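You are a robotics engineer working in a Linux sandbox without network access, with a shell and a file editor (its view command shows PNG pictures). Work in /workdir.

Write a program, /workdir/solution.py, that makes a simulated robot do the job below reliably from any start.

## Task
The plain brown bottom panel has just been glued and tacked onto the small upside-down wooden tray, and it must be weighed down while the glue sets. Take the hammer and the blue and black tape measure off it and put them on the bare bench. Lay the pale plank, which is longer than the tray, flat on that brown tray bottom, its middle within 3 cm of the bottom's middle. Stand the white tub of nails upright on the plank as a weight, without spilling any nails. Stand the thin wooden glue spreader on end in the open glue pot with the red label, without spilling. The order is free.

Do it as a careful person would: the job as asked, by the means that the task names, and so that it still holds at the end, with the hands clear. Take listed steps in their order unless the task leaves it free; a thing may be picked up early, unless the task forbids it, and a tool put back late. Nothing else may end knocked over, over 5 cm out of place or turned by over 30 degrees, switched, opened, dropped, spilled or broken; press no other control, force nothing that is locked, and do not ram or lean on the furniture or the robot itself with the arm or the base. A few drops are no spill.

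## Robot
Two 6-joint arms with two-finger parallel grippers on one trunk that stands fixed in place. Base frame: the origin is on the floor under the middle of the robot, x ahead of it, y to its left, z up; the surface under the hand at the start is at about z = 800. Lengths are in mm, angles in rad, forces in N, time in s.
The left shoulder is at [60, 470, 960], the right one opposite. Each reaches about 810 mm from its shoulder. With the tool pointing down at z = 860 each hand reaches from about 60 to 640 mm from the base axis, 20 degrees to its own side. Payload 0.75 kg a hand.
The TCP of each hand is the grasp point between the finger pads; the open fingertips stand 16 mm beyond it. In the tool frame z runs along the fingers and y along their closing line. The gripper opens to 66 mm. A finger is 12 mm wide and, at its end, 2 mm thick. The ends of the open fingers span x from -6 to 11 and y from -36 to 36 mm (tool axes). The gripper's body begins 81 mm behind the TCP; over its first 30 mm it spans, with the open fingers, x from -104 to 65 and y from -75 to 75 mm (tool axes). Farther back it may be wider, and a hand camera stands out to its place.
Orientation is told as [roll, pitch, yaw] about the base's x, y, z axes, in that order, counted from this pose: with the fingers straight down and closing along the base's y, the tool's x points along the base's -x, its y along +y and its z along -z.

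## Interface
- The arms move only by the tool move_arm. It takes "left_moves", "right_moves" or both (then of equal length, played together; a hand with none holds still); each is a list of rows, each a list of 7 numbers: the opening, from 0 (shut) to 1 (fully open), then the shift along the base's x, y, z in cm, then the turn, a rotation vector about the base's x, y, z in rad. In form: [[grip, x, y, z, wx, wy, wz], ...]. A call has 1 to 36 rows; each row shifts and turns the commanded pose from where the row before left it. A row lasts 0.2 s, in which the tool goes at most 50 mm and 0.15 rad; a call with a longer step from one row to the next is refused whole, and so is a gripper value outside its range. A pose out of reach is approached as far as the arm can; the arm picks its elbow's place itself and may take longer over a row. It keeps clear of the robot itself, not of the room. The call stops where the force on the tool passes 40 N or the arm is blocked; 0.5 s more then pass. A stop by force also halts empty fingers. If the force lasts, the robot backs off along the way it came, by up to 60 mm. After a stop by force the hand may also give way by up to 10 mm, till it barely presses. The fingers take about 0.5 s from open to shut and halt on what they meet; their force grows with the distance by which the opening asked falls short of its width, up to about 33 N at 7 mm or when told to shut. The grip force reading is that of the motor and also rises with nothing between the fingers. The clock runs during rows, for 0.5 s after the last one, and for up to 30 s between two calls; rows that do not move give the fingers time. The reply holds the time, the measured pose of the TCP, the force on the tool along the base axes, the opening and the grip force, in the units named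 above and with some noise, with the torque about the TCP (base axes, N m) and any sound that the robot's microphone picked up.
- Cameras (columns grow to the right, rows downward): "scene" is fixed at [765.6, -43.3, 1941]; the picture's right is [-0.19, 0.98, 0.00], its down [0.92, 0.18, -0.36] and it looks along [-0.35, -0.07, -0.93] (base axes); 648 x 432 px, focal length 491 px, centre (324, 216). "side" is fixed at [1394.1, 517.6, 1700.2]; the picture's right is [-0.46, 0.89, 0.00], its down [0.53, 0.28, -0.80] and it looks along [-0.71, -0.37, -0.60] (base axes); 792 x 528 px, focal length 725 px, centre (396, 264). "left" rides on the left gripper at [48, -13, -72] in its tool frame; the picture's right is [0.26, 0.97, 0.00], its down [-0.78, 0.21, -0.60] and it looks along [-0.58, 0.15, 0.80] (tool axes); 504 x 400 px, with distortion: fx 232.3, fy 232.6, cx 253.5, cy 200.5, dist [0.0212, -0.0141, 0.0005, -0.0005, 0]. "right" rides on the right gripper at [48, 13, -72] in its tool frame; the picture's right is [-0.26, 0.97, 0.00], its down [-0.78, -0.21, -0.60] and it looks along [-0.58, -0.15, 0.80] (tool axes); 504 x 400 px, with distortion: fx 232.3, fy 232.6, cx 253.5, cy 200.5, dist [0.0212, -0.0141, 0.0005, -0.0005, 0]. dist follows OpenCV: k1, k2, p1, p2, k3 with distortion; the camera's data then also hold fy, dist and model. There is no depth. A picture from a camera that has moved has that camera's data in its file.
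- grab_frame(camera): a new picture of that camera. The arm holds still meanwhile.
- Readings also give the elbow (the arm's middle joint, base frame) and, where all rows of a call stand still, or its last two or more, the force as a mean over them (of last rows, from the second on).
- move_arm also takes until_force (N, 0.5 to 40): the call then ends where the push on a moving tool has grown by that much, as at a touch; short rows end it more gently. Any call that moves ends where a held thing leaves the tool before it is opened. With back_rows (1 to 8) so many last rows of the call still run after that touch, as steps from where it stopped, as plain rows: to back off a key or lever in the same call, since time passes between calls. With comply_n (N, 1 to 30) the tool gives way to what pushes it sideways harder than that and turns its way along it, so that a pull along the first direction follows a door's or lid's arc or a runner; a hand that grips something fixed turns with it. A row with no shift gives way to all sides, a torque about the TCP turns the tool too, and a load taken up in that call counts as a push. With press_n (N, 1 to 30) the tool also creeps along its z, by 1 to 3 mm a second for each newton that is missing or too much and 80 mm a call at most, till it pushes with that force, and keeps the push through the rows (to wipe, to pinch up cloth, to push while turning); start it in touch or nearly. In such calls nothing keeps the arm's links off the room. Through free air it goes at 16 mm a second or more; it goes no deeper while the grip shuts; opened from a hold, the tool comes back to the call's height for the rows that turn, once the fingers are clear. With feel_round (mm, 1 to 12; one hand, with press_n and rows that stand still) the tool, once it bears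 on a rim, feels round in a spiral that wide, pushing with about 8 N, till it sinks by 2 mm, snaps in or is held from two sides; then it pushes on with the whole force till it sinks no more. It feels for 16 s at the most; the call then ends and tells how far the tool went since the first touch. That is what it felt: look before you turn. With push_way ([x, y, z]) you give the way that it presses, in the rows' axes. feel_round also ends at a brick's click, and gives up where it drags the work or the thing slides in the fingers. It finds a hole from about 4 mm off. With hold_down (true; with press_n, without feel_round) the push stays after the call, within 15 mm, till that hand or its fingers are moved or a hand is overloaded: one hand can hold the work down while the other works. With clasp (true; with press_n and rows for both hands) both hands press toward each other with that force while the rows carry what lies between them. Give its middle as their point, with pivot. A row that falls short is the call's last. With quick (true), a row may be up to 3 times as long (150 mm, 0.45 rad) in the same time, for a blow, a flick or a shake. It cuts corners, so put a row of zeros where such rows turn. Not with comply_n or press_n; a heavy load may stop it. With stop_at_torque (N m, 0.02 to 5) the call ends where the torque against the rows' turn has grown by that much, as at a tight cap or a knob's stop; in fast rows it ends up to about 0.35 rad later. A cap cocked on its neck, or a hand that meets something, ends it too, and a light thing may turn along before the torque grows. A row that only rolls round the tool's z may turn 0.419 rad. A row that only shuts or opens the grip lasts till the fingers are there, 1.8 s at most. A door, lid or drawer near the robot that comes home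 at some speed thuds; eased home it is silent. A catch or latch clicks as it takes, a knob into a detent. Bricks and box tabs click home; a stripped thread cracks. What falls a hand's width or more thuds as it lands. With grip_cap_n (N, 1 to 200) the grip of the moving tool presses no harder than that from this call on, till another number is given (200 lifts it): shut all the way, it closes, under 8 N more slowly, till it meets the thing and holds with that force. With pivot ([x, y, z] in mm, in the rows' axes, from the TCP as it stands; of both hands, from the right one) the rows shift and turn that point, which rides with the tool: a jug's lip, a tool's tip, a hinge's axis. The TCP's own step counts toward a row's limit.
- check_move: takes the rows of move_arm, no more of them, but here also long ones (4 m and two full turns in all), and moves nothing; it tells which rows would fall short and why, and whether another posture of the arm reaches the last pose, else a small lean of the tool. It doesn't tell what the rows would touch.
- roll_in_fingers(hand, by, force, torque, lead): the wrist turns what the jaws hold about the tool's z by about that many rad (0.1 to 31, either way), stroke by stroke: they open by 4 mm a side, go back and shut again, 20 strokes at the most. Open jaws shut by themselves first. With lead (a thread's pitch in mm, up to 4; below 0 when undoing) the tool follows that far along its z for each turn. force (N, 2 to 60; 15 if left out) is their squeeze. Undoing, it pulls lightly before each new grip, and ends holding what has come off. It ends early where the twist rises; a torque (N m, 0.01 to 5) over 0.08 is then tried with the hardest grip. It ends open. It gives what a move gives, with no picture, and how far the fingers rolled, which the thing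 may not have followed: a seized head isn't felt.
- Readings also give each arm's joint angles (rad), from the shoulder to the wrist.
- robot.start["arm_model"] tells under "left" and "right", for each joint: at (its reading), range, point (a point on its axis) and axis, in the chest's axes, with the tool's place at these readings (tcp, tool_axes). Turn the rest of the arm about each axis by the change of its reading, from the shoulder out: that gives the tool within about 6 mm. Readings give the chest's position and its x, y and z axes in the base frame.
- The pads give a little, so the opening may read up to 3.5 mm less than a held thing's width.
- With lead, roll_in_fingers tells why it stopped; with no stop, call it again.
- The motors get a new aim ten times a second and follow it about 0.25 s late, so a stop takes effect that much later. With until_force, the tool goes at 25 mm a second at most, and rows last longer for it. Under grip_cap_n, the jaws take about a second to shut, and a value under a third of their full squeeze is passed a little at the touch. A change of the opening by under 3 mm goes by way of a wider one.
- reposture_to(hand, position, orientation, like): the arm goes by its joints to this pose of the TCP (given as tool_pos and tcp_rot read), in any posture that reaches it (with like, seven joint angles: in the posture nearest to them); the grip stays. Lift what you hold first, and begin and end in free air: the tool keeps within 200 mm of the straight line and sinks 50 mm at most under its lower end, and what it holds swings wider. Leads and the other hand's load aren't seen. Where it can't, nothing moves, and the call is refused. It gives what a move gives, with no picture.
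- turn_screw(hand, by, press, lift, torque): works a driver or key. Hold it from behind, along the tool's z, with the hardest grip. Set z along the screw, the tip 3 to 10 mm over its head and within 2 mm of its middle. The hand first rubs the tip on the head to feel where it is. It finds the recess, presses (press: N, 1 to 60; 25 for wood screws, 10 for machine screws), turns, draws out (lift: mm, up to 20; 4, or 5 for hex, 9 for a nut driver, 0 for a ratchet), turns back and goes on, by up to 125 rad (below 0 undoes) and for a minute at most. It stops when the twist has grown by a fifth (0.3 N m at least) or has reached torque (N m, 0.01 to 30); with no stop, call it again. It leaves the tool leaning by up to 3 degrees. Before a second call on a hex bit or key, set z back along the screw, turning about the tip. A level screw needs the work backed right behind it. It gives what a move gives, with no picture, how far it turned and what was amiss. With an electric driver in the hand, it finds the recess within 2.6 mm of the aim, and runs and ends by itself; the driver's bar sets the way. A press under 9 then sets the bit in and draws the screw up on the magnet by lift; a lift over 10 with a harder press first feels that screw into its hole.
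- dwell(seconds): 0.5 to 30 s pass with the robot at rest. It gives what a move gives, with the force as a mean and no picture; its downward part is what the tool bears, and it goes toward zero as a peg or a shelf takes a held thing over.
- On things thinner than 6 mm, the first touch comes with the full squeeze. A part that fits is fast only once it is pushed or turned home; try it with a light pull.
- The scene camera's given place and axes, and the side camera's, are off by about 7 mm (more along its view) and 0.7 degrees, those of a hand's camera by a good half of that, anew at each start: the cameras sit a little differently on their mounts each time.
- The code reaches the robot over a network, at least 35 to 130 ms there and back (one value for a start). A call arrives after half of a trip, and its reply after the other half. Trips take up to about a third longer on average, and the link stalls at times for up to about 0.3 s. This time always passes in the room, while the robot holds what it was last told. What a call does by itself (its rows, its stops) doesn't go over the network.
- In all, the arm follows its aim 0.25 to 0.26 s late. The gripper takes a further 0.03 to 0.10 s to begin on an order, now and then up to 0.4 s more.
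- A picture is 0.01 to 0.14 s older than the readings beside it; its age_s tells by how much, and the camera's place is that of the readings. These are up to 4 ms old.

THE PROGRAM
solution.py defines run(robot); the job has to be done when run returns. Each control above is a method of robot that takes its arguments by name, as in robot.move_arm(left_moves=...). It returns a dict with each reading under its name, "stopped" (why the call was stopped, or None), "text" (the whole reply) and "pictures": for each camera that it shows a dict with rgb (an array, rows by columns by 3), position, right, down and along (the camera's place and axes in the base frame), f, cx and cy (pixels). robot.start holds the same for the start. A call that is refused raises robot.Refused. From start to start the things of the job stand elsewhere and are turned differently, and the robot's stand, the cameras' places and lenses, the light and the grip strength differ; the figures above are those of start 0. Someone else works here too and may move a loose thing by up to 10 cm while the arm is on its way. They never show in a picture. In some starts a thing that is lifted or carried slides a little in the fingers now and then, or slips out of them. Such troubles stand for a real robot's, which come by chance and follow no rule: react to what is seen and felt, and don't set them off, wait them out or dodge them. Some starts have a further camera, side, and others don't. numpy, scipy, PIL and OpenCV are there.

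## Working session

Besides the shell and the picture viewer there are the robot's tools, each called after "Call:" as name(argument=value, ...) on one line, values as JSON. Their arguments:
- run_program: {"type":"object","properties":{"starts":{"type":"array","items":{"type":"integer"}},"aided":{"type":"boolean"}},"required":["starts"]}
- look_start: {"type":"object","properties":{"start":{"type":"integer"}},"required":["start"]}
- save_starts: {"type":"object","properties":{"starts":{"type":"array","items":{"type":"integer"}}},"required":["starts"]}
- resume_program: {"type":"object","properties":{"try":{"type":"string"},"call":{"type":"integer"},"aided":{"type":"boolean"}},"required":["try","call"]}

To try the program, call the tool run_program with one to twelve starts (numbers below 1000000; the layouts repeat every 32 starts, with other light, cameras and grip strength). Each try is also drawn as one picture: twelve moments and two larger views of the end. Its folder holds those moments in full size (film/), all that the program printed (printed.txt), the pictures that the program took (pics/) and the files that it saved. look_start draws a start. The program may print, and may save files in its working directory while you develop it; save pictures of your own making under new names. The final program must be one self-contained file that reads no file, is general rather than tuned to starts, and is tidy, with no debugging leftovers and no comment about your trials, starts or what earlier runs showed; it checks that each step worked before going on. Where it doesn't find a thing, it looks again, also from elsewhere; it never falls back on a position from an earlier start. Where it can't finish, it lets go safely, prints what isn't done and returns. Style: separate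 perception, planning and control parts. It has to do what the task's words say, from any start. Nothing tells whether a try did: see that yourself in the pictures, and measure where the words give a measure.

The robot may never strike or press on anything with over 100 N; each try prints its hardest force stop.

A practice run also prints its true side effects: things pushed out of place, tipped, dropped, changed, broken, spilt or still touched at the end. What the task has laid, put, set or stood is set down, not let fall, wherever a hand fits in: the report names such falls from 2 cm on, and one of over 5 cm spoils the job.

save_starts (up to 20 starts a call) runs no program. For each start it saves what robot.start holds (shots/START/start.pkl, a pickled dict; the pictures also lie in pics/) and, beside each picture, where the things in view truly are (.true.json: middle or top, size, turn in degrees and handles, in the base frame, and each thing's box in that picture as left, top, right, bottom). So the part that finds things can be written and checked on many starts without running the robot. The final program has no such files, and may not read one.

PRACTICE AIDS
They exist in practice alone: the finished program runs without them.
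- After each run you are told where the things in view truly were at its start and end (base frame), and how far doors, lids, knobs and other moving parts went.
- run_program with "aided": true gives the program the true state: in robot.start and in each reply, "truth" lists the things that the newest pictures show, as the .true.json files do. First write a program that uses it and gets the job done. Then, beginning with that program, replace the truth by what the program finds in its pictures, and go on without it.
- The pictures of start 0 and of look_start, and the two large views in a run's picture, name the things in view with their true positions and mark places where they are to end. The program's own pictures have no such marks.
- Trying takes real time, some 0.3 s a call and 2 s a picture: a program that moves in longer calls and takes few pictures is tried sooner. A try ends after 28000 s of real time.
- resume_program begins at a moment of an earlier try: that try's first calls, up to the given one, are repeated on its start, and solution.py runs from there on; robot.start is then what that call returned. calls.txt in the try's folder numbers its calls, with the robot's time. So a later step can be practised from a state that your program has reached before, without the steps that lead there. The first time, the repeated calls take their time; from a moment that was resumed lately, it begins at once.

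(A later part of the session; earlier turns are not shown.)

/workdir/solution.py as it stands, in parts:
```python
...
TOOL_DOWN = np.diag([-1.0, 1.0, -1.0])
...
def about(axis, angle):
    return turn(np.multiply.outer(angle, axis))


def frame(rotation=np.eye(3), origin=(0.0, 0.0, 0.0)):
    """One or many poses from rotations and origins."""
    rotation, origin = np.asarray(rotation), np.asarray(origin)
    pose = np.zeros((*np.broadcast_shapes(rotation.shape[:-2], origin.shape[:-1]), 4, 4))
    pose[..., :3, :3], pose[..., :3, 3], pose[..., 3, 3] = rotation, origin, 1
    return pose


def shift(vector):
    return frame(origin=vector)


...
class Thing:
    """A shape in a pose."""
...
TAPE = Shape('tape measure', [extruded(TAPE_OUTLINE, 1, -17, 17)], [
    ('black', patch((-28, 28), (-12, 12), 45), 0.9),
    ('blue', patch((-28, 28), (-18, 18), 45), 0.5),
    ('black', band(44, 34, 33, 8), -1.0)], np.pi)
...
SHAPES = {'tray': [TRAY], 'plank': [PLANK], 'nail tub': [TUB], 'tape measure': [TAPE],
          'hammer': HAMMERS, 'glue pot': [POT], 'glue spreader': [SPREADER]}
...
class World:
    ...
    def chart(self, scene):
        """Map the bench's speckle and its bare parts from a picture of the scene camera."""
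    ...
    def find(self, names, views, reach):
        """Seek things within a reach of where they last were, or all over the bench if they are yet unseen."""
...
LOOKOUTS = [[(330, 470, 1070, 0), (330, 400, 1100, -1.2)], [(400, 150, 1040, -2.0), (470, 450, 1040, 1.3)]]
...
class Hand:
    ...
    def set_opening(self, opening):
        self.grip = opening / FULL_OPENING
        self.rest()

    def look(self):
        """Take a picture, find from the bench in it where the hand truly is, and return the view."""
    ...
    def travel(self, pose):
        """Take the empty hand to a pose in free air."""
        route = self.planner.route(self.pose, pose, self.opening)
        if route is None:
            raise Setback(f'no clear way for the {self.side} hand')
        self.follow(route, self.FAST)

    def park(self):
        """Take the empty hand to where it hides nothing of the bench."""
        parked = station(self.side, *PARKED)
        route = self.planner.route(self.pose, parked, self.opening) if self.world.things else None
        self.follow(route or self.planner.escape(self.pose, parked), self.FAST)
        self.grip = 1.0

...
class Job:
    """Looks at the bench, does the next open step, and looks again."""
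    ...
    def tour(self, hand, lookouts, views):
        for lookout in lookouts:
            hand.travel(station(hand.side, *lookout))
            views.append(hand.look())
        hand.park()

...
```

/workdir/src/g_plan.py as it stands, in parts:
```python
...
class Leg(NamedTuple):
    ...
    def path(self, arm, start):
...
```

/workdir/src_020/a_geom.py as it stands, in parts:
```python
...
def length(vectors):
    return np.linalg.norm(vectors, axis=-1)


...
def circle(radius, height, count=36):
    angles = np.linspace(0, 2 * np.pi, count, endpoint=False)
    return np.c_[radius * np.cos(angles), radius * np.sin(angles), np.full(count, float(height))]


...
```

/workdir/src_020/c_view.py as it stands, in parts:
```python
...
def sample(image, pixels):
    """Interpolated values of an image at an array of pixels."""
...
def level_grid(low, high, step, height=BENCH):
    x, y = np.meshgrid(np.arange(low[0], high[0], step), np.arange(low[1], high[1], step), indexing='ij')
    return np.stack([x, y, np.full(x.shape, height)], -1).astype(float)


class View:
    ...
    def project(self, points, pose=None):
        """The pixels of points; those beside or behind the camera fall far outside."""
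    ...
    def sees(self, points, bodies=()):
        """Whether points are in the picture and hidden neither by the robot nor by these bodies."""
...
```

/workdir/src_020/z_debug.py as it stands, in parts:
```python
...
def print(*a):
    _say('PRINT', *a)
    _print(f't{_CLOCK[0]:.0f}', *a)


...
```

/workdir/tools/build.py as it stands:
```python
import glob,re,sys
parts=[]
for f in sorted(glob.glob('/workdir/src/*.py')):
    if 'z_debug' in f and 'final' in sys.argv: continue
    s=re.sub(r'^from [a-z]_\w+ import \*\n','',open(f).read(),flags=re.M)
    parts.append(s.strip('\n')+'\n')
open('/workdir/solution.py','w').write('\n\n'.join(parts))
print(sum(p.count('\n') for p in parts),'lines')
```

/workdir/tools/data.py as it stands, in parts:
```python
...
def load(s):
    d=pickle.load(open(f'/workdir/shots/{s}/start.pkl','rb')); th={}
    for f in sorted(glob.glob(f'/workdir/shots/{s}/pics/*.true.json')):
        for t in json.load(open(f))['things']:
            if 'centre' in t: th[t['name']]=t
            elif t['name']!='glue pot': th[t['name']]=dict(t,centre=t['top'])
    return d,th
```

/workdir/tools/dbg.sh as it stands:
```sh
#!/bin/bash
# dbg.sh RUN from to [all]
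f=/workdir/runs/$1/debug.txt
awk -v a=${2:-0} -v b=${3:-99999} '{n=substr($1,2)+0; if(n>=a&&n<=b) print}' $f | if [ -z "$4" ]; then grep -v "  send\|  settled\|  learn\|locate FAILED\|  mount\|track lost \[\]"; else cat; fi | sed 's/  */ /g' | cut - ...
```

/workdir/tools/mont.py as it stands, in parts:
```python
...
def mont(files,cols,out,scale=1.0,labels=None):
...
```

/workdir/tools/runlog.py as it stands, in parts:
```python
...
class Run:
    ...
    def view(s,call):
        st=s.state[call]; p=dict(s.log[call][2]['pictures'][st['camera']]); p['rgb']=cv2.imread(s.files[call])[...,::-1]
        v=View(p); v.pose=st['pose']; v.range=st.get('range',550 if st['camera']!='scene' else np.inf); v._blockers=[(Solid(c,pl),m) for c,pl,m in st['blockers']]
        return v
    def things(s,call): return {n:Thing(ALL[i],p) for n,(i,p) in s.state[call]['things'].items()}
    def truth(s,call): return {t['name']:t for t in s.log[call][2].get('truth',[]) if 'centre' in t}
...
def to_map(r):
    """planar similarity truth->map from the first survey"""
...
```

```bash
cd /workdir && W=330 tools/dbg.sh 021_start130 0 9999 | head -40; echo; W=260 tools/dbg.sh 021_start136 18 60 all | head -90
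```

```text
[7 t16] find ['tray [ 487. -151. 826.] 90', 'plank [ 239. -139. 810.] 90', 'nail tub [507. 135. 827.] 0', 'tape meas [ 437. -212. 886.] 90', 'hammer [ 515. -201. 864.] -89', 'glue pot [296. 198. 858.] 0', 'glue spre [382. 370. 804.] -170']
[17 t50] find ['tray [ 487. -151. 826.] 90', 'plank [ 239. -140. 810.] 90', 'nail tub [508. 133. 827.] 0', 'tape meas [ 438. -209. 886.] 89', 'hammer [ 513. -200. 864.] -89', 'glue pot [296. 197. 858.] 0', 'glue spre [382. 369. 804.] -170']
[17 t50] PLAN tape measure aside_goal ('right', 1.2, 'tips', array([ 0., 0., 27.]), 'z', array([ 0., 0., -10.]), 'direct', True)
[33 t101] TAKEN tape measure open 31.7 grip 33.3
[39 t109] HELD tape meas [ 337. -236. 855.] 91 tilt 0.2 TRUE [362.0, -230.0, 855.0] yaw 90.0 tilt 1 z [821.0, 888.0] open 31.7
[51 t118] LOWERED [ 2.5 2.8 0.6 0.6 -0.8 0.6] tape meas [ 343. -232. 834.] 92
[57 t129] PLAN hammer aside_goal ('right', 2.6, 'tips', array([26. , 0. , 4.2]), 'z', array([-3.4, 0. , -9.4]), 'direct', True)
[76 t169] TAKEN hammer open 24.4 grip 32.3
[81 t179] HELD hammer [ 382. -438. 840.] -105 tilt 1.2 TRUE [403.0, -430.0, 840.0] yaw 75.0 tilt 2 z [826.0, 855.0] open 24.3
[94 t189] LOWERED [ 4.5 2. -0.4 0.8 -1.2 -0.4] hammer [ 387. -435. 810.] -105
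[100 t198] PLAN plank plank_goal None
[100 t198] PLAN glue spreader pot_goal ('left', 1.5, 'tips', array([-42. , 0. , 4.9]), 'z', array([ 4.8, 1.2, -8.7]), 'direct', True)
[106 t230] PRINT Not where it was: glue spreader
[126 t250] HELD glue spre [356. 319. 803.] -167 tilt 0.3 TRUE [380.0, 323.0, 805.0] yaw 13.0 tilt 0 z [800.0, 810.0] open 13.6
[126 t250] TAKEN glue spreader open 13.6 grip 33.1
[133 t265] HELD glue spre [ 296. 197. 1056.] -13 tilt 90.5 TRUE [321.0, 204.0, 1053.0] yaw -143.0 tilt 90 z [950.0, 1157.0] open 13.6
[134 t265] swung False
[143 t276] LOWERED [ 2. -1.1 -1.1 -0.3 -0.8 -0. ] glue spre [298. 197. 908.] -20
[150 t292] change 0.6
[150 t292] change 0.02
[150 t292] PLAN plank plank_goal None
[150 t292] PRINT Not done, or not seen to be done: the plank onto the middle of the tray
[150 t292] PRINT Not done, or not seen to be done: the nail tub onto the plank
[150 t292] PRINT cpu 137 calls 151

[19 t95] send r 39 [ 316.8 590.5 -123.5 -2.9 -3.1 -22.8] -> [ 444.5 -176.9 995.5] F [-7.1 -6.4 -0.5] open 65.7
[19 t95] settled 6 4.2
[20 t95] learn r [-15.2 -14. 3.3 2. 0. -1.6] left over [ 0.1 0.1 -0. 0. -0.1 -0.1]
[21 t95] track lost [] ['tray [ 497. -113. 826.] 90', 'plank [ 240. -233. 810.] 90', 'nail tub [529. 160. 827.] 0', 'tape meas [ 449. -174. 886.] 91', 'hammer [ 524. -162. 864.] -89', 'glue pot [251. 192. 858.] 0', 'glue spre [380. 398. 804.] -153']
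[22 t98] send r 5 [ -0.1 -4. -37.4 2.1 0.2 0. ] -> [ 446.4 -171.9 951.6] F [14.4 11.9 5. ] open 65.7
[23 t99] send r 1 [ 0.7 -3. 5.2 0.7 -0.7 0.3] -> [ 447.5 -175. 945.4] F [20.8 18.4 4.1] open 65.7
[23 t99] settled 6 11.6
[24 t99] learn r [-15.3 -14.3 2.9 2. -0. -1.8] left over [-0.1 -0.1 -0. 0. -0.1 -0. ]
[25 t99] track lost [] ['tray [ 497. -113. 826.] 90', 'plank [ 240. -233. 810.] 90', 'nail tub [529. 160. 827.] 0', 'tape meas [ 449. -174. 886.] 93', 'hammer [ 524. -162. 864.] -89', 'glue pot [251. 192. 858.] 0', 'glue spre [380. 398. 804.] -153']
[26 t102] send r 2 [0. 0. 0. 0. 0. 0.] -> [ 447.1 -175.7 945.6] F [21.4 17.4 2.7] open 57.9
[27 t103] send r 6 [ 2. -1.6 -4.6 0.4 -0.5 5.1] -> [ 448.4 -177. 942.3] F [15.6 13.1 0.8] open 57.9
[27 t103] settled 2.5 1.5
[28 t103] learn r [-15. -14.3 3.1 2. -0. -1.9] left over [ 0. -0.1 0. 0. -0. -0. ]
[29 t103] track lost [] ['tray [ 497. -113. 826.] 90', 'plank [ 240. -233. 810.] 90', 'nail tub [529. 160. 827.] 0', 'tape meas [ 449. -174. 886.] 93', 'hammer [ 524. -162. 864.] -89', 'glue pot [251. 192. 858.] 0', 'glue spre [380. 398. 804.] -153']
[30 t106] send r 6 [ 0.5 -0.2 -31. 0. -0.1 0.1] -> [ 449.1 -177.3 920.1] F [12.5 10.9 4.5] open 57.9
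[31 t108] send r 5 [ 0.1 0. -18.7 -0.8 0.9 -0.3] -> [ 449.7 -177.8 910.4] F [-4.9 -3.4 1.6] open 57.9
[32 t109] send r 2 [ -0.5 0.5 -15. -0.8 0.8 0.1] -> [ 449.5 -178. 897.3] F [0.9 1.5 4. ] open 57.9
[33 t110] send r 1 [-0.3 0.7 -2.2 -0.2 0.1 0.2] -> [ 450. -178. 894.4] F [-1. -1.4 3.3] open 57.9
[33 t110] settled 1.5 1.2
[34 t110] learn r [-15.4 -14.2 2.7 2.1 -0.2 -2. ] left over [-0.1 -0.1 0.1 0.1 -0.1 -0. ]
[35 t110] track lost [] ['tray [ 497. -113. 826.] 90', 'plank [ 240. -233. 810.] 90', 'nail tub [529. 160. 827.] 0', 'tape meas [ 449. -174. 886.] 93', 'hammer [ 524. -162. 864.] -89', 'glue pot [251. 192. 858.] 0', 'glue spre [380. 398. 804.] -153']
[36 t112] send r 2 [0. 0. 0. 0. 0. 0.] -> [ 448.4 -178.5 891.4] F [5. 2.8 6.1] open 31.5
[36 t112] TAKEN tape measure open 31.5 grip 32.4
[37 t114] send r 8 [-0. 0.1 42.9 -0. -0. -0.1] -> [ 445.6 -180.5 910.6] F [ -5.4 -4.9 -10.9] open 31.5
[38 t115] send r 2 [ 2.7 2.1 4.5 1.6 -1.8 0.1] -> [ 449.6 -177.4 914.4] F [16.5 13.6 -3.7] open 31.5
[38 t115] settled 6 1.9
[39 t118] STOPPED stopped in row 8 (right hand): the held thing left the tool; the commanded pose is now the measured one | time_s: 118.4 left_tool_pos: [141.3, 782.2, 1121.1] left_tcp_rot: [-0.058, 0.03, 1.224] left_contact_force: [0.5, -1.1, -0.3] left_torqu
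[39 t118] PRINT Setback: the tape measure slipped out of the fingers
[40 t120] send r 2 [0. 0. 0. 0. 0. 0.] -> [ 342.3 -236.3 932. ] F [-0.7 0.1 -1.2] open 0.0
[41 t121] send r 6 [ 0. 0. 32.1 -0. -0. -0.1] -> [ 341.4 -237.1 953.4] F [-1.2 0.1 -9.9] open 0.0
[41 t121] settled 6 3.6
[42 t126] send r 23 [-205.3 -515.2 164. 2.8 2. 18. ] -> [ 135. -771. 1124.6] F [ 0.8 0.5 -11.2] open 0.0
[43 t128] send r 5 [-5. 0.9 -4.8 -4.2 0.8 0.4] -> [ 128.2 -771.1 1125.8] F [ 3.5 -13.5 10.8] open 0.0
[43 t128] settled 6 6.2
[44 t128] track lost ['tape measure'] ['tray [ 499. -113. 826.] 91', 'plank [ 239. -232. 810.] 90', 'nail tub [531. 160. 827.] 0', 'tape meas [ 342. -233. 834.] 93', 'hammer [ 526. -162. 864.] -89', 'glue pot [251. 192. 858.] 0', 'glue spre [378. 400. 804.] -1
[44 t128] find ['tape meas [ 394. -244. 834.] 14']
[45 t138] send l 14 [ 198.8 -301. -49. -0.1 -0.3 -67.8] -> [ 332.4 469.8 1067.7] F [12.8 2.6 7.2] open 66.2
[45 t138] settled 6 3.3
[46 t138] learn l [-10.3 -11. -2.5 3.6 -1.5 -2.4] left over [-0.1 0. -0.2 -0. -0.1 0. ]
[47 t142] send l 12 [ -2. -69.5 32.7 -2. -3.9 -69. ] -> [ 325.9 400.8 1102.3] F [-10.9 3.6 -11.2] open 66.2
[47 t142] settled 6 4.8
[48 t142] learn l [-10.8 -12. -2.2 3.2 -2.1 -2. ] left over [ 0.1 -0.1 0.2 0. 0.1 0. ]
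[49 t148] send l 22 [-195.3 370.5 16.1 0.3 4.5 136.8] -> [ 132.2 767.5 1120.7] F [-2.2 -9.3 -8.3] open 66.2
[49 t148] settled 6 3.4
[50 t152] send r 14 [196.2 288. -54.9 -0.4 0.5 68.9] -> [ 330.5 -468.9 1070.2] F [14.8 1. 7.2] open 66.0
[50 t152] settled 6 1.2
[51 t152] learn r [-16.8 -19.9 10.1 1.7 -0.4 -1.3] left over [ 0.2 -0.6 0.9 0.1 0.2 0.2]
[52 t155] send r 12 [ 0.5 68.7 27.3 0.7 1.7 68.5] -> [ 327. -401.6 1102. ] F [-11.5 -4.5 -11. ] open 66.0
[52 t155] settled 6 3.9
[53 t155] learn r [-19.1 -18.8 5.7 2. -0.7 -1.3] left over [-0.8 -0.5 -1.6 0.2 -0.2 0. ]
[54 t161] send r 22 [-191.5 -354.5 20.7 -1.3 0.1 -137.4] -> [ 135. -768.9 1112.9] F [ 0.6 -0.9 -8. ] open 66.0
[55 t162] send r 2 [-4.8 -1.1 6.8 -1.6 -0.9 -1.2] -> [ 128. -769.6 1119.8] F [ 0.7 0.2 -7.3] open 66.0
[55 t162] settled 6 2.1
[55 t162] find ['tape measure MISSING']
[57 t174] send l 39 [ 270.8 -613.8 -82.4 -1.2 -4.1 -182.1] -> [ 399.3 153.1 1037.4] F [-16.8 14.3 -7.7] open 66.2
[57 t174] settled 6 4.1
[58 t174] learn l [-12. -16.7 -1.5 1.9 -3.1 -2.1] left over [ 0.1 -0. 0. 0. 0.1 0. ]
[59 t175] send l 1 [ 0.1 0. 3.9 0. -0. -0. ] -> [ 400.8 153.1 1038.4] F [-16.8 13.4 -10.2] open 66.2
[59 t175] settled 6 1.8
```

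View /workdir/runs/021_start136/film.png

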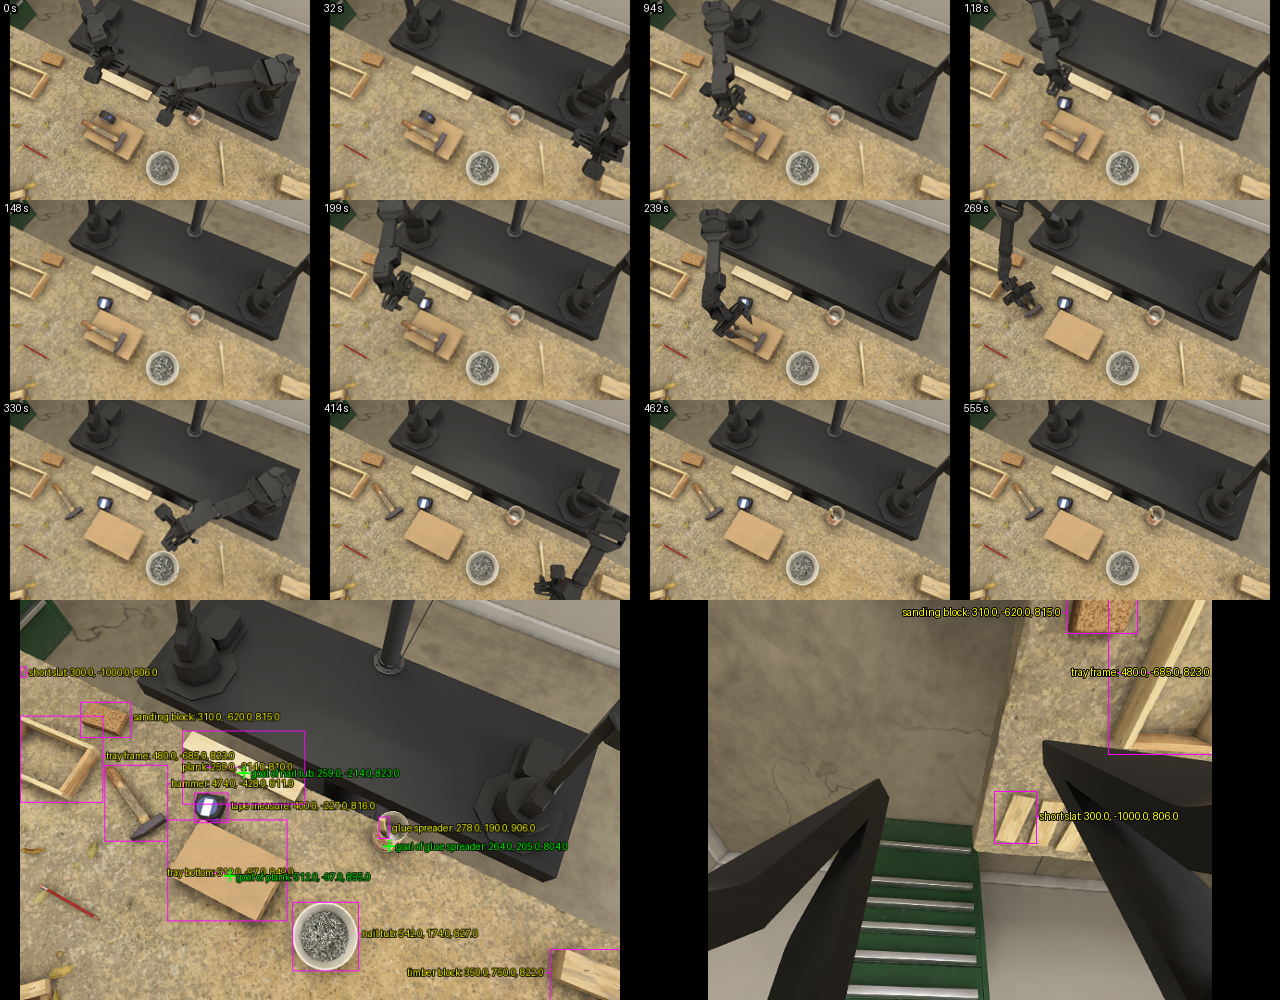

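View /workdir/runs/021_start130/film.png

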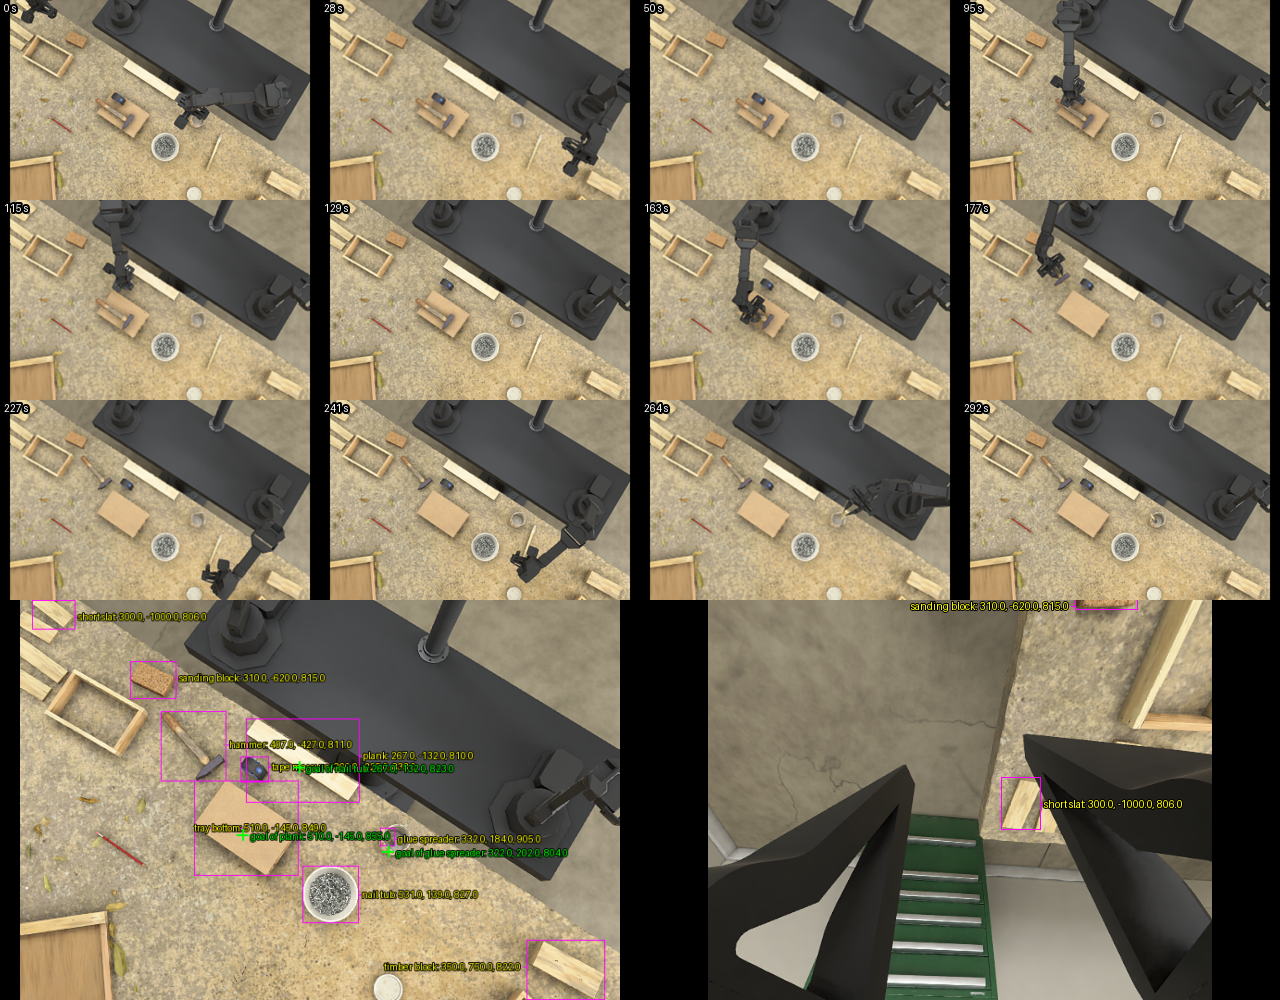

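```bash
cd /workdir && W=200 tools/dbg.sh 021_start136 60 9999 | grep -v "track lost" | head -40; export OMP_NUM_THREADS=1; cd tools; python3 - <<'EOF'
from runlog import *
r=Run('021_start136')
for c in (21,44,69):
    if c in r.state: print(c,r.truth(c).get('tape measure'))
ims=[]
for st in r.states:
    c=st['call']
    if c>44 and st['camera']!='scene':
        v=r.view(c); p=np.array([388,-243,820.]); d=length(p-v.eye)
        if v.sees(p[None])[0] and d<330:
            q=v.project(p[None])[0]; h=int(60*232/d); 
            im=cv2.getRectSubPix(np.ascontiguousarray(v.rgb[...,::-1]),(2*h,2*h),tuple(q)); ims.append(cv2.resize(im,(300,300),interpolation=cv2.INTER_CUBIC)); print(c,round(d))
cv2.imwrite('/workdir/view/a.png',np.hstack(ims[:5]))
EOF
```

```text
[75 t223] find ['tape measure MISSING']
[75 t223] PLAN hammer aside_goal ('right', 3.8, 'tips', array([26. , 0. , 4.8]), 'z', array([-4.6, 0.9, -8.8]), 'direct', True)
[94 t258] TAKEN hammer open 24.8 grip 33.0
[100 t269] HELD hammer [ 451. -448. 832.] -116 tilt 0.6 TRUE [465.0, -429.0, 833.0] yaw 66.0 tilt 3 z [816.0, 849.0] open 24.7
[110 t277] LOWERED [ 4.4 0.5 1.1 0.5 -0.8 -0.4] hammer [ 459. -447. 812.] -116
[116 t287] find ['tape meas [ 382. -242. 834.] 104']
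[127 t321] find ['tape measure MISSING']
[147 t380] find ['tape measure MISSING']
[147 t380] PLAN plank plank_goal None
[147 t380] PLAN glue spreader pot_goal ('left', 1.0, 'tips', array([-42., 0., 5.]), 'z', array([ 5. , 0. , -8.7]), 'direct', True)
[165 t419] HELD glue spre [379. 397. 802.] -153 tilt 0.1 TRUE [390.0, 414.0, 805.0] yaw 27.0 tilt 0 z [800.0, 811.0] open 13.3
[165 t419] TAKEN glue spreader open 13.3 grip 33.1
[172 t435] HELD glue spre [ 250. 187. 1055.] -11 tilt 90.7 TRUE [257.0, 198.0, 1055.0] yaw -172.0 tilt 91 z [952.0, 1159.0] open 13.3
[173 t435] swung False
[183 t448] LOWERED [ 2.5 -1.2 -2.1 -0. -1. -0.6] glue spre [254. 191. 907.] -1
[190 t462] change 0.69
[190 t462] change 0.08
[190 t462] find ['tape meas [ 393. -245. 834.] 13']
[202 t495] find ['tape measure MISSING']
[222 t555] find ['tape measure MISSING']
[222 t555] PLAN plank plank_goal None
[222 t555] PRINT Not done, or not seen to be done: the tape measure onto the bare bench
[222 t555] PRINT Not done, or not seen to be done: the plank onto the middle of the tray
[222 t555] PRINT Not done, or not seen to be done: the nail tub onto the plank
[222 t555] PRINT cpu 163 calls 223
21 {'name': 'tape measure', 'centre': [460.0, -157.0, 885.0], 'size': [72.0, 32.0, 67.0], 'yaw': 90.0, 'tilt': 1, 'foot_top_z': [852.0, 919.0]}
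44 {'name': 'tape measure', 'centre': [400.0, -227.0, 816.0], 'size': [72.0, 32.0, 67.0], 'yaw': 107.0, 'tilt': 90, 'foot_top_z': [800.0, 832.0]}
78 308
82 258
87 256
```

View /workdir/view/a.png

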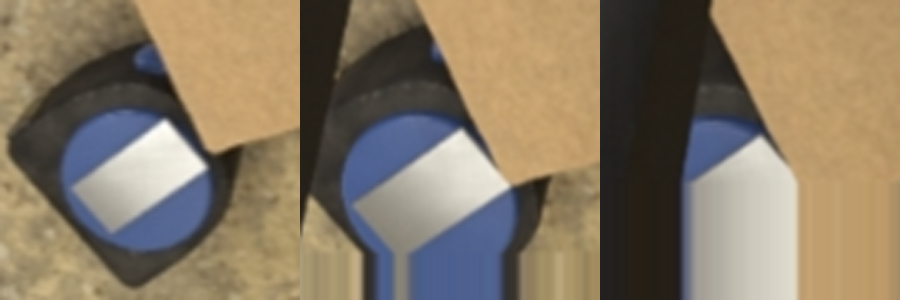

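```bash
cd /workdir && sed -n 38,48p runs/021_start136/calls.txt | cut -c1-150; python3 tools/build.py && cat >> solution.py <<'EOF'


def _experiment(robot):
    job = Job(robot)
    world = job.world
    for hand in job.hands:
        hand.set_opening(66)
    scene = job.rig.scene()
    world.find([n for n in SHAPES if n != 'tape measure'], [scene], np.inf)
    world.things['tape measure'] = Thing(TAPE, frame(about(Z, 0), (388, -243, 800)))
    world.chart(scene)
    hand = job.rig.hands['right']
    job.tour(hand, LOOKOUTS[0], [])
    for yaw in (0.0, 1.5, -1.2):
        for z in (960, 915):
            hand.travel(frame(about(Z, yaw) @ about(Y, 0.45) @ TOOL_DOWN, (388, -243, z)) @ shift((-40, 0, 0)))
            hand.look()
    hand.park()

_run = _experiment
EOF
python3 - <<'EOF'
import pickle
L,S=pickle.load(open('/workdir/runs/021_start136/log.pkl','rb'))
for i in range(40,47): print(i,L[i][0],list(L[i][2].keys())[-6:],list(L[i][2]['pictures']))
EOF
```

```text
38 114.8 s move_arm
39 118.4 s move_arm
40 119.5 s move_arm
41 121.3 s move_arm
42 126.5 s move_arm
43 128.2 s move_arm
44 128.3 s grab_frame
45 138.5 s move_arm
46 138.6 s grab_frame
47 142.3 s move_arm
48 142.4 s grab_frame
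1950 lines
40 move_arm ['right_elbow', "right joints allow a turn about the tool's z of", 'chest position', 'chest axes', 'truth', 'pictures'] []
41 move_arm ['right_elbow', "right joints allow a turn about the tool's z of", 'chest position', 'chest axes', 'truth', 'pictures'] []
42 move_arm ['right_elbow', "right joints allow a turn about the tool's z of", 'chest position', 'chest axes', 'truth', 'pictures'] []
43 move_arm ['right_elbow', "right joints allow a turn about the tool's z of", 'chest position', 'chest axes', 'truth', 'pictures'] []
44 grab_frame ['stopped', 'text', 'taken', 'truth', 'pictures'] ['scene']
45 move_arm ['right_elbow', "left joints allow a turn about the tool's z of", 'chest position', 'chest axes', 'truth', 'pictures'] []
46 grab_frame ['stopped', 'text', 'taken', 'truth', 'pictures'] ['left']
```

```bash
cd /workdir && cat > tools/resume_head.py <<'EOF'


def _resumed_job(robot, folder):
    now = robot.start
    first = pickle.load(open(f'/workdir/runs/{folder}/log.pkl', 'rb'))[0][0][2]
    for p in first['pictures'].values():
        p['rgb'] = np.zeros((8, 8, 3), np.uint8)
    robot.start = first
    job = Job(robot)
    job.rig.readings = now
    return job
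EOF
python3 tools/build.py && cat tools/resume_head.py >> solution.py && cat >> solution.py <<'EOF'


def _experiment(robot):
    job = _resumed_job(robot, '021_start136')
    world = job.world
    for hand in job.hands:
        hand.set_opening(66)
    scene = job.rig.scene()
    world.find([n for n in SHAPES if n != 'tape measure'], [scene], np.inf)
    world.things['tape measure'] = Thing(TAPE, frame(about(Z, 0), (388, -243, 800)))
    world.chart(scene)
    hand = job.rig.hands['right']
    job.tour(hand, LOOKOUTS[0], [])
    for yaw in (0.0, 1.5, -1.2):
        for z in (940, 890):
            try:
                hand.travel(frame(about(Z, yaw) @ about(Y, -0.45) @ TOOL_DOWN, (388, -243, z)) @ shift((-40, 0, 0)))
                hand.look()
            except Setback as e:
                print(e)
    hand.park()

_run = _experiment
EOF
```

```text
1950 lines
```

Call:
resume_program(try="021_start136", call=43, aided=true)

```text
start 136: the program ran to its end; ended at 196 s after 30 calls; force stops 0; side effects: tape was dropped, not set down; tape measure was let fall 8 cm into its place; picture: runs/022_start136/film.png
truly, at the start (base frame, mm): tape measure middle [460.0, -157.0, 885.0], turned 90.0 degrees; concrete bench top [930.0, 10.0, 800.0], turned 90.0 degrees; hammer middle [535.0, -145.0, 863.0], turned 90.0 degrees; plank middle [259.0, -214.0, 810.0], turned 90.0 degrees; tray bottom middle [510.0, -97.0, 849.0], turned 90.0 degrees; nail tub middle [542.0, 174.0, 827.0], turned 71.0 degrees; glue spreader middle [390.0, 415.0, 805.0], turned 28.0 degrees; glue pot top [264.0, 205.0, 804.0], turned 153.0 degrees; glue pot middle [264.0, 205.0, 858.0], turned 153.0 degrees; tray frame middle [510.0, -97.0, 823.0], turned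 90.0 degrees; twig middle [672.0, 204.0, 801.0], turned 29.0 degrees
truly, at the end (base frame, mm): tape measure middle [400.0, -227.0, 816.0], turned 107.0 degrees; concrete bench top [930.0, 10.0, 800.0], turned 90.0 degrees; hammer middle [537.0, -145.0, 863.0], turned 91.0 degrees; plank middle [259.0, -214.0, 810.0], turned 90.0 degrees; tray bottom middle [512.0, -97.0, 849.0], turned 91.0 degrees; nail tub middle [542.0, 174.0, 827.0], turned 71.0 degrees; glue spreader middle [390.0, 415.0, 805.0], turned 28.0 degrees; glue pot top [264.0, 205.0, 804.0], turned 153.0 degrees; sanding block middle [310.0, -620.0, 815.0], turned 98.0 degrees; timber block middle [350.0, 750.0, 822.0], turned 95.0 degrees; short slat middle [300.0, -1000.0, 806.0], turned 86.0 degrees; tray frame middle [480.0, -685.0, 823.0], turned 94.0 degrees
t196 cpu 18 calls 31
```

```bash
cd /workdir/tools && export OMP_NUM_THREADS=1; ls ../runs/022_start136/pics | head -30; python3 - <<'EOF'
from runlog import *
r=Run('022_start136')
ims=[]
for st in r.states:
    c=st['call']; v=r.view(c); p=np.array([388,-243,820.]); d=length(p-v.eye)
    print(c,st['camera'],v.eye,round(d))
    if d<260 or st['camera']=='scene':
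        g=level_grid((328,-303),(448,-183),0.3,828)
        ims.append(sample(np.ascontiguousarray(v.rgb[...,::-1]),v.project(g)))
mont(ims,4,'/workdir/view/a.png',1.0)
EOF
```

```text
059_scene.json
059_scene.png
062_right.json
062_right.png
064_right.json
064_right.png
070_right.json
070_right.png
073_right.json
073_right.png
076_right.json
076_right.png
080_right.json
080_right.png
086_right.json
086_right.png
089_right.json
089_right.png
3 scene [ 589.9  177.  1827.8] 1110
5 right [ 265.2 -475.7 1147.1] 420
7 right [ 295.9 -438.4 1162.2] 405
12 right [ 349.3 -225.2  996.5] 182
14 right [ 352.7 -229.9  946.5] 132
17 right [ 376.3 -280.   995. ] 179
20 right [ 374.  -278.   943.9] 129
25 right [ 390.3 -201.6  988.5] 174
28 right [ 385.5 -204.5  945. ] 131
```

View /workdir/view/a.png

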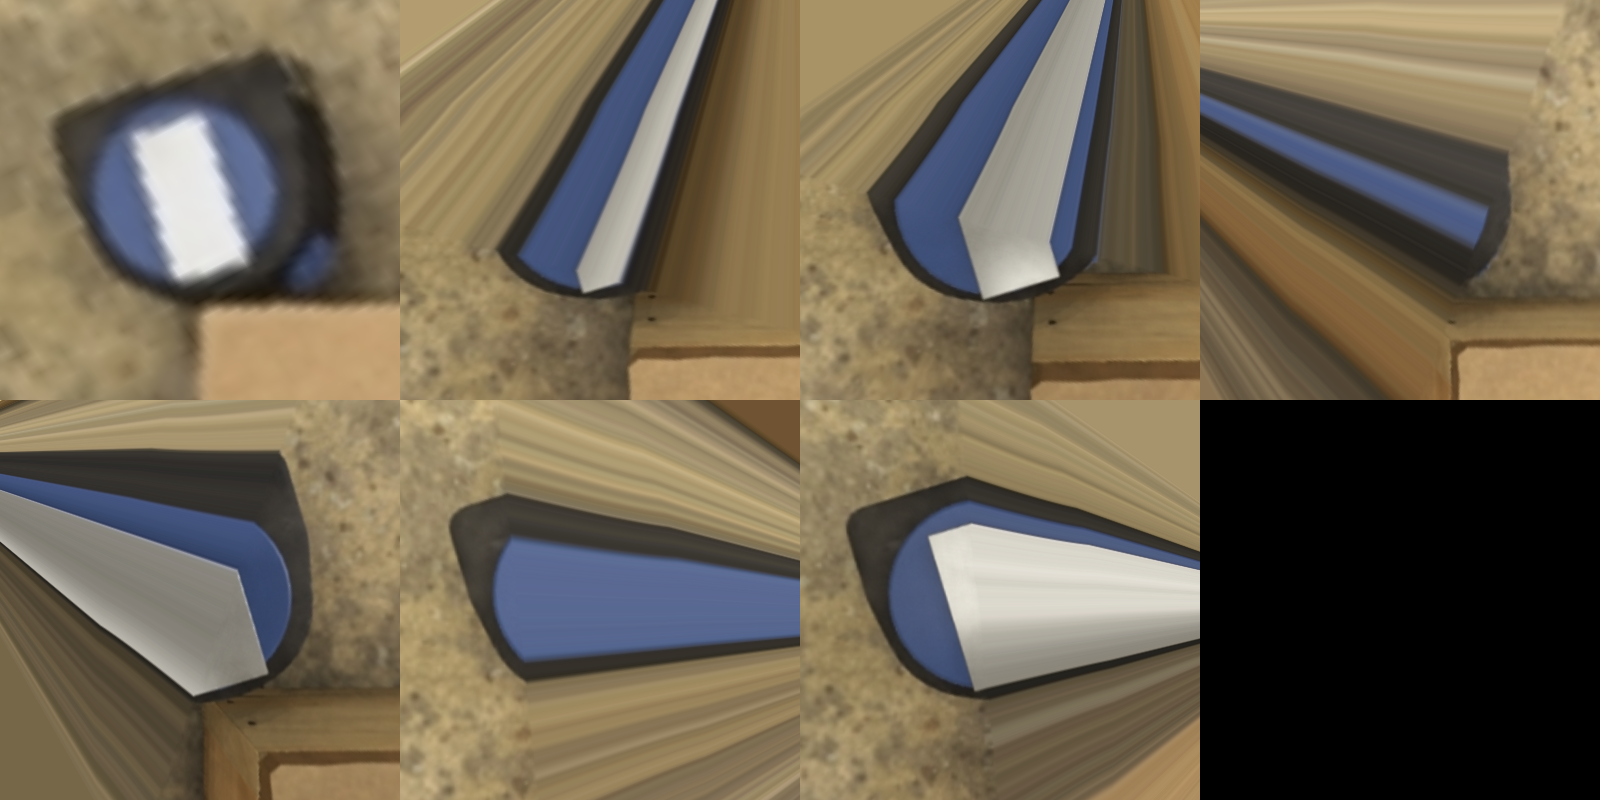

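```bash
cd /workdir && sed -i 's/about(Y, -0.45) @ TOOL_DOWN, (388, -243, z)) @ shift((-40, 0, 0))/about(Y, 0.5) @ TOOL_DOWN, (388, -243, z)) @ shift((-20, 0, 0))/; s/for z in (940, 890)/for z in (950, 905)/' solution.py && tail -12 solution.py | head -8
```

```text
    hand = job.rig.hands['right']
    job.tour(hand, LOOKOUTS[0], [])
    for yaw in (0.0, 1.5, -1.2):
        for z in (950, 905):
            try:
                hand.travel(frame(about(Z, yaw) @ about(Y, 0.5) @ TOOL_DOWN, (388, -243, z)) @ shift((-20, 0, 0)))
                hand.look()
            except Setback as e:
```

Call:
resume_program(try="021_start136", call=43, aided=true)

```text
start 136: the program ran to its end; ended at 196 s after 31 calls; force stops 0; side effects: tape was dropped, not set down; tape measure was let fall 8 cm into its place; picture: runs/023_start136/film.png
truly, at the start (base frame, mm): tape measure middle [460.0, -157.0, 885.0], turned 90.0 degrees; concrete bench top [930.0, 10.0, 800.0], turned 90.0 degrees; hammer middle [535.0, -145.0, 863.0], turned 90.0 degrees; plank middle [259.0, -214.0, 810.0], turned 90.0 degrees; tray bottom middle [510.0, -97.0, 849.0], turned 90.0 degrees; nail tub middle [542.0, 174.0, 827.0], turned 71.0 degrees; glue spreader middle [390.0, 415.0, 805.0], turned 28.0 degrees; glue pot top [264.0, 205.0, 804.0], turned 153.0 degrees; glue pot middle [264.0, 205.0, 858.0], turned 153.0 degrees; tray frame middle [510.0, -97.0, 823.0], turned 90.0 degrees; twig middle [672.0, 204.0, 801.0], turned 29.0 degrees
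truly, at the end (base frame, mm): tape measure middle [400.0, -227.0, 816.0], turned 107.0 degrees; hammer middle [537.0, -145.0, 863.0], turned 91.0 degrees; plank middle [259.0, -214.0, 810.0], turned 90.0 degrees; tray bottom middle [512.0, -97.0, 849.0], turned 91.0 degrees; nail tub middle [542.0, 174.0, 827.0], turned 71.0 degrees; glue spreader middle [390.0, 415.0, 805.0], turned 28.0 degrees; glue pot top [264.0, 205.0, 804.0], turned 153.0 degrees; nail middle [350.0, 710.0, 847.0], turned 95.0 degrees; sanding block middle [310.0, -620.0, 815.0], turned 98.0 degrees; timber block middle [350.0, 750.0, 822.0], turned 95.0 degrees; short slat middle [300.0, -1000.0, 806.0], turned 86.0 degrees; hand brush middle [430.0, 1020.0, 839.0], turned 176.0 degrees; tray frame middle [480.0, -685.0, 823.0], turned 94.0 degrees
t196 cpu 16 calls 32
```

```bash
cd /workdir/tools && export OMP_NUM_THREADS=1; python3 - <<'EOF'
from runlog import *
r=Run('023_start136')
ims=[]
for st in r.states:
    c=st['call']; v=r.view(c); p=np.array([388,-243,820.]); d=length(p-v.eye)
    print(c,st['camera'],v.eye,round(d))
    if d<300:
        g=level_grid((328,-303),(448,-183),0.3,828)
        im=sample(np.ascontiguousarray(v.rgb[...,::-1]),v.project(g)); im=(255*(im/255.)**0.7).astype(np.uint8)
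        for k in range(0,400,100): im[k,:]=im[:,k]=(0,255,0)
        ims.append(im)
mont(ims,3,'/workdir/view/a.png',1.0)
EOF
```

```text
3 scene [ 589.9  177.  1827.8] 1110
5 right [ 265.4 -476.  1147.1] 420
7 right [ 296.3 -438.3 1162.9] 405
12 right [ 395.9 -222.4 1019.5] 201
15 right [ 396.9 -231.3  976.1] 157
18 right [ 376.4 -233.6 1022. ] 203
21 right [ 376.  -235.6  975.3] 156
26 right [ 401.9 -244.1 1020.5] 201
29 right [ 401.5 -244.9  974.3] 155
```

View /workdir/view/a.png

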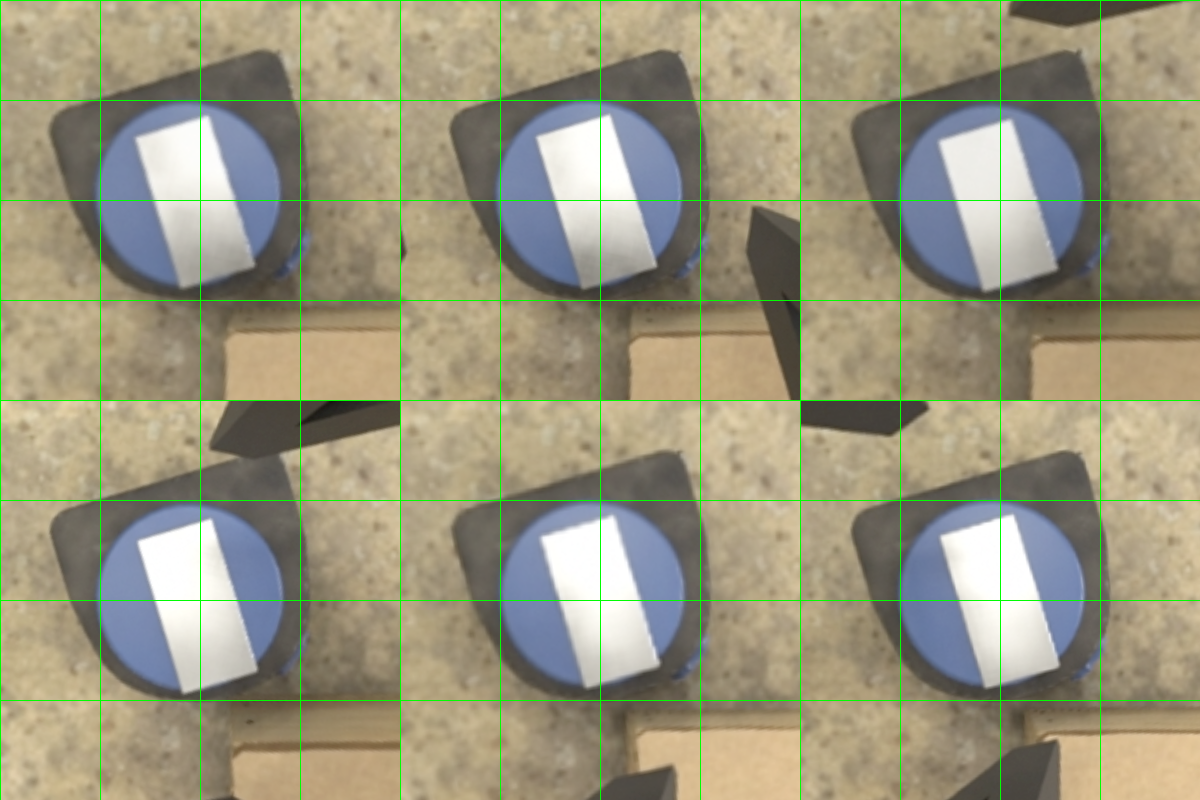

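```bash
cd /workdir/tools && export OMP_NUM_THREADS=1; python3 - <<'EOF'
from runlog import *
import re
n=0
for d in sorted(os.listdir('/workdir/runs')):
    f=f'/workdir/runs/{d}/debug.txt'
    if not os.path.exists(f) or int(d[:3]) in (18,19,22,23): continue
    n+=1
    L,S=pickle.load(open(f'/workdir/runs/{d}/log.pkl','rb'))
    for i,(name,kw,rep) in enumerate(L):
        if rep.get('stopped') and 'left the tool' in rep['stopped']:
            side='left' if 'left_moves' in kw else 'right'
            taken=[l for l in open(f) if 'TAKEN' in l and int(l[1:].split()[0])<=i]
            if not taken: continue
            t=taken[-1]; c=int(t[1:].split()[0]); nm=re.search(r'TAKEN (.*?) open',t).group(1)
            p0=np.array(L[c][2].get(side+'_tool_pos') or L[c-1][2][side+'_tool_pos']); p1=np.array(rep[side+'_tool_pos'])
            after=[x for l in L[i:i+8] for x in l[2].get('truth',[]) if x['name']==nm and 'centre' in x]
            print(d,nm,'rise',round(p1[2]-p0[2]),'across',round(length((p1-p0)[:2])),'->',after and (after[-1]['foot_top_z'],after[-1]['tilt']))
print(n,'runs')
EOF
```

```text
Traceback (most recent call last):
  File "<stdin>", line 8, in <module>
_pickle.UnpicklingError: invalid load key, 'x'.
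```

```bash
cd /workdir/tools && export OMP_NUM_THREADS=1; cat > slips.py <<'EOF'
from runlog import *
import re
n=0
for d in sorted(os.listdir('/workdir/runs')):
    f=f'/workdir/runs/{d}/debug.txt'
    if not os.path.exists(f) or int(d[:3]) in (18,19,22,23): continue
    try: L,S=pickle.load(open(f'/workdir/runs/{d}/log.pkl','rb'))
    except Exception: continue
    n+=1
    for i,(name,kw,rep) in enumerate(L):
        if rep.get('stopped') and 'left the tool' in rep['stopped']:
            side='left' if 'left_moves' in kw else 'right'
            taken=[l for l in open(f) if 'TAKEN' in l and int(l[1:].split()[0])<=i]
            if not taken: continue
            t=taken[-1]; c=int(t[1:].split()[0]); nm=re.search(r'TAKEN (.*?) open',t).group(1)
            p0=np.array(L[c][2].get(side+'_tool_pos') or L[c-1][2][side+'_tool_pos']); p1=np.array(rep[side+'_tool_pos'])
            after=[x for l in L[i:i+8] for x in l[2].get('truth',[]) if x['name']==nm and 'centre' in x]
            print(d,nm,'rise',round(p1[2]-p0[2]),'across',round(length((p1-p0)[:2])),'->',after and (after[-1]['foot_top_z'],after[-1]['tilt']))
print(n,'runs')
EOF
python3 slips.py
```

```text
015_start78 plank rise 78 across 6 -> ([800.0, 820.0], 0)
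017_start82 plank rise 93 across 189 -> ([852.0, 872.0], 0)
017_start83 hammer rise 28 across 105 -> ([850.0, 875.0], 1)
017_start83 glue spreader rise 179 across 8 -> ([798.0, 810.0], 179)
017_start85 plank rise 94 across 4 -> ([800.0, 820.0], 0)
020_start115 plank rise 77 across 5 -> ([800.0, 820.0], 0)
020_start88 plank rise 83 across 1 -> ([800.0, 820.0], 0)
020_start95 hammer rise 25 across 92 -> ([851.0, 875.0], 0)
021_start124 glue spreader rise 134 across 5 -> ([798.0, 810.0], 179)
021_start129 hammer rise 36 across 3 -> ([851.0, 875.0], 0)
021_start129 hammer rise 65 across 248 -> ([799.0, 823.0], 0)
021_start129 plank rise 25 across 5 -> ([800.0, 820.0], 0)
021_start136 tape measure rise 38 across 121 -> ([800.0, 832.0], 90)
021_start95 glue spreader rise 26 across 3 -> ([800.0, 810.0], 0)
021_start95 glue spreader rise 153 across 4 -> ([798.0, 810.0], 172)
44 runs
```

```bash
cd /workdir/tools && export OMP_NUM_THREADS=1; python3 - <<'EOF'
from runlog import *
ims=[]
for n in ('021_start130','021_start136','021_start134','021_start138','021_start131','021_start124'):
    r=Run(n); c=[s['call'] for s in r.states if s['camera']=='scene'][0]; v=r.view(c)
    im=(255*(v.rgb[...,::-1]/255.)**0.5).astype(np.uint8).copy()
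    f,_=to_map(r)
    for p in v.project(np.array([(*f((203,y)),835) for y in range(-640,641,40)]+[(*f((-200,y)),835) for y in range(-640,641,40)]+[(*f((x,y)),835) for y in (-640,640) for x in range(-200,203,40)])): cv2.circle(im,tuple(p.round().astype(int)),1,(0,0,255),-1)
    ims.append(im[:300]); print(n,f((230,0))-(230,0))
mont(ims,2,'/workdir/view/a.png',1.2)
EOF
```

```text
021_start130 [-25.7  -6.4]
021_start136 [-15.9 -14.6]
021_start134 [-4.5 -1.4]
021_start138 [-7.7 -3.9]
021_start131 [0.1 2.7]
021_start124 [-21.4  -8.5]
```

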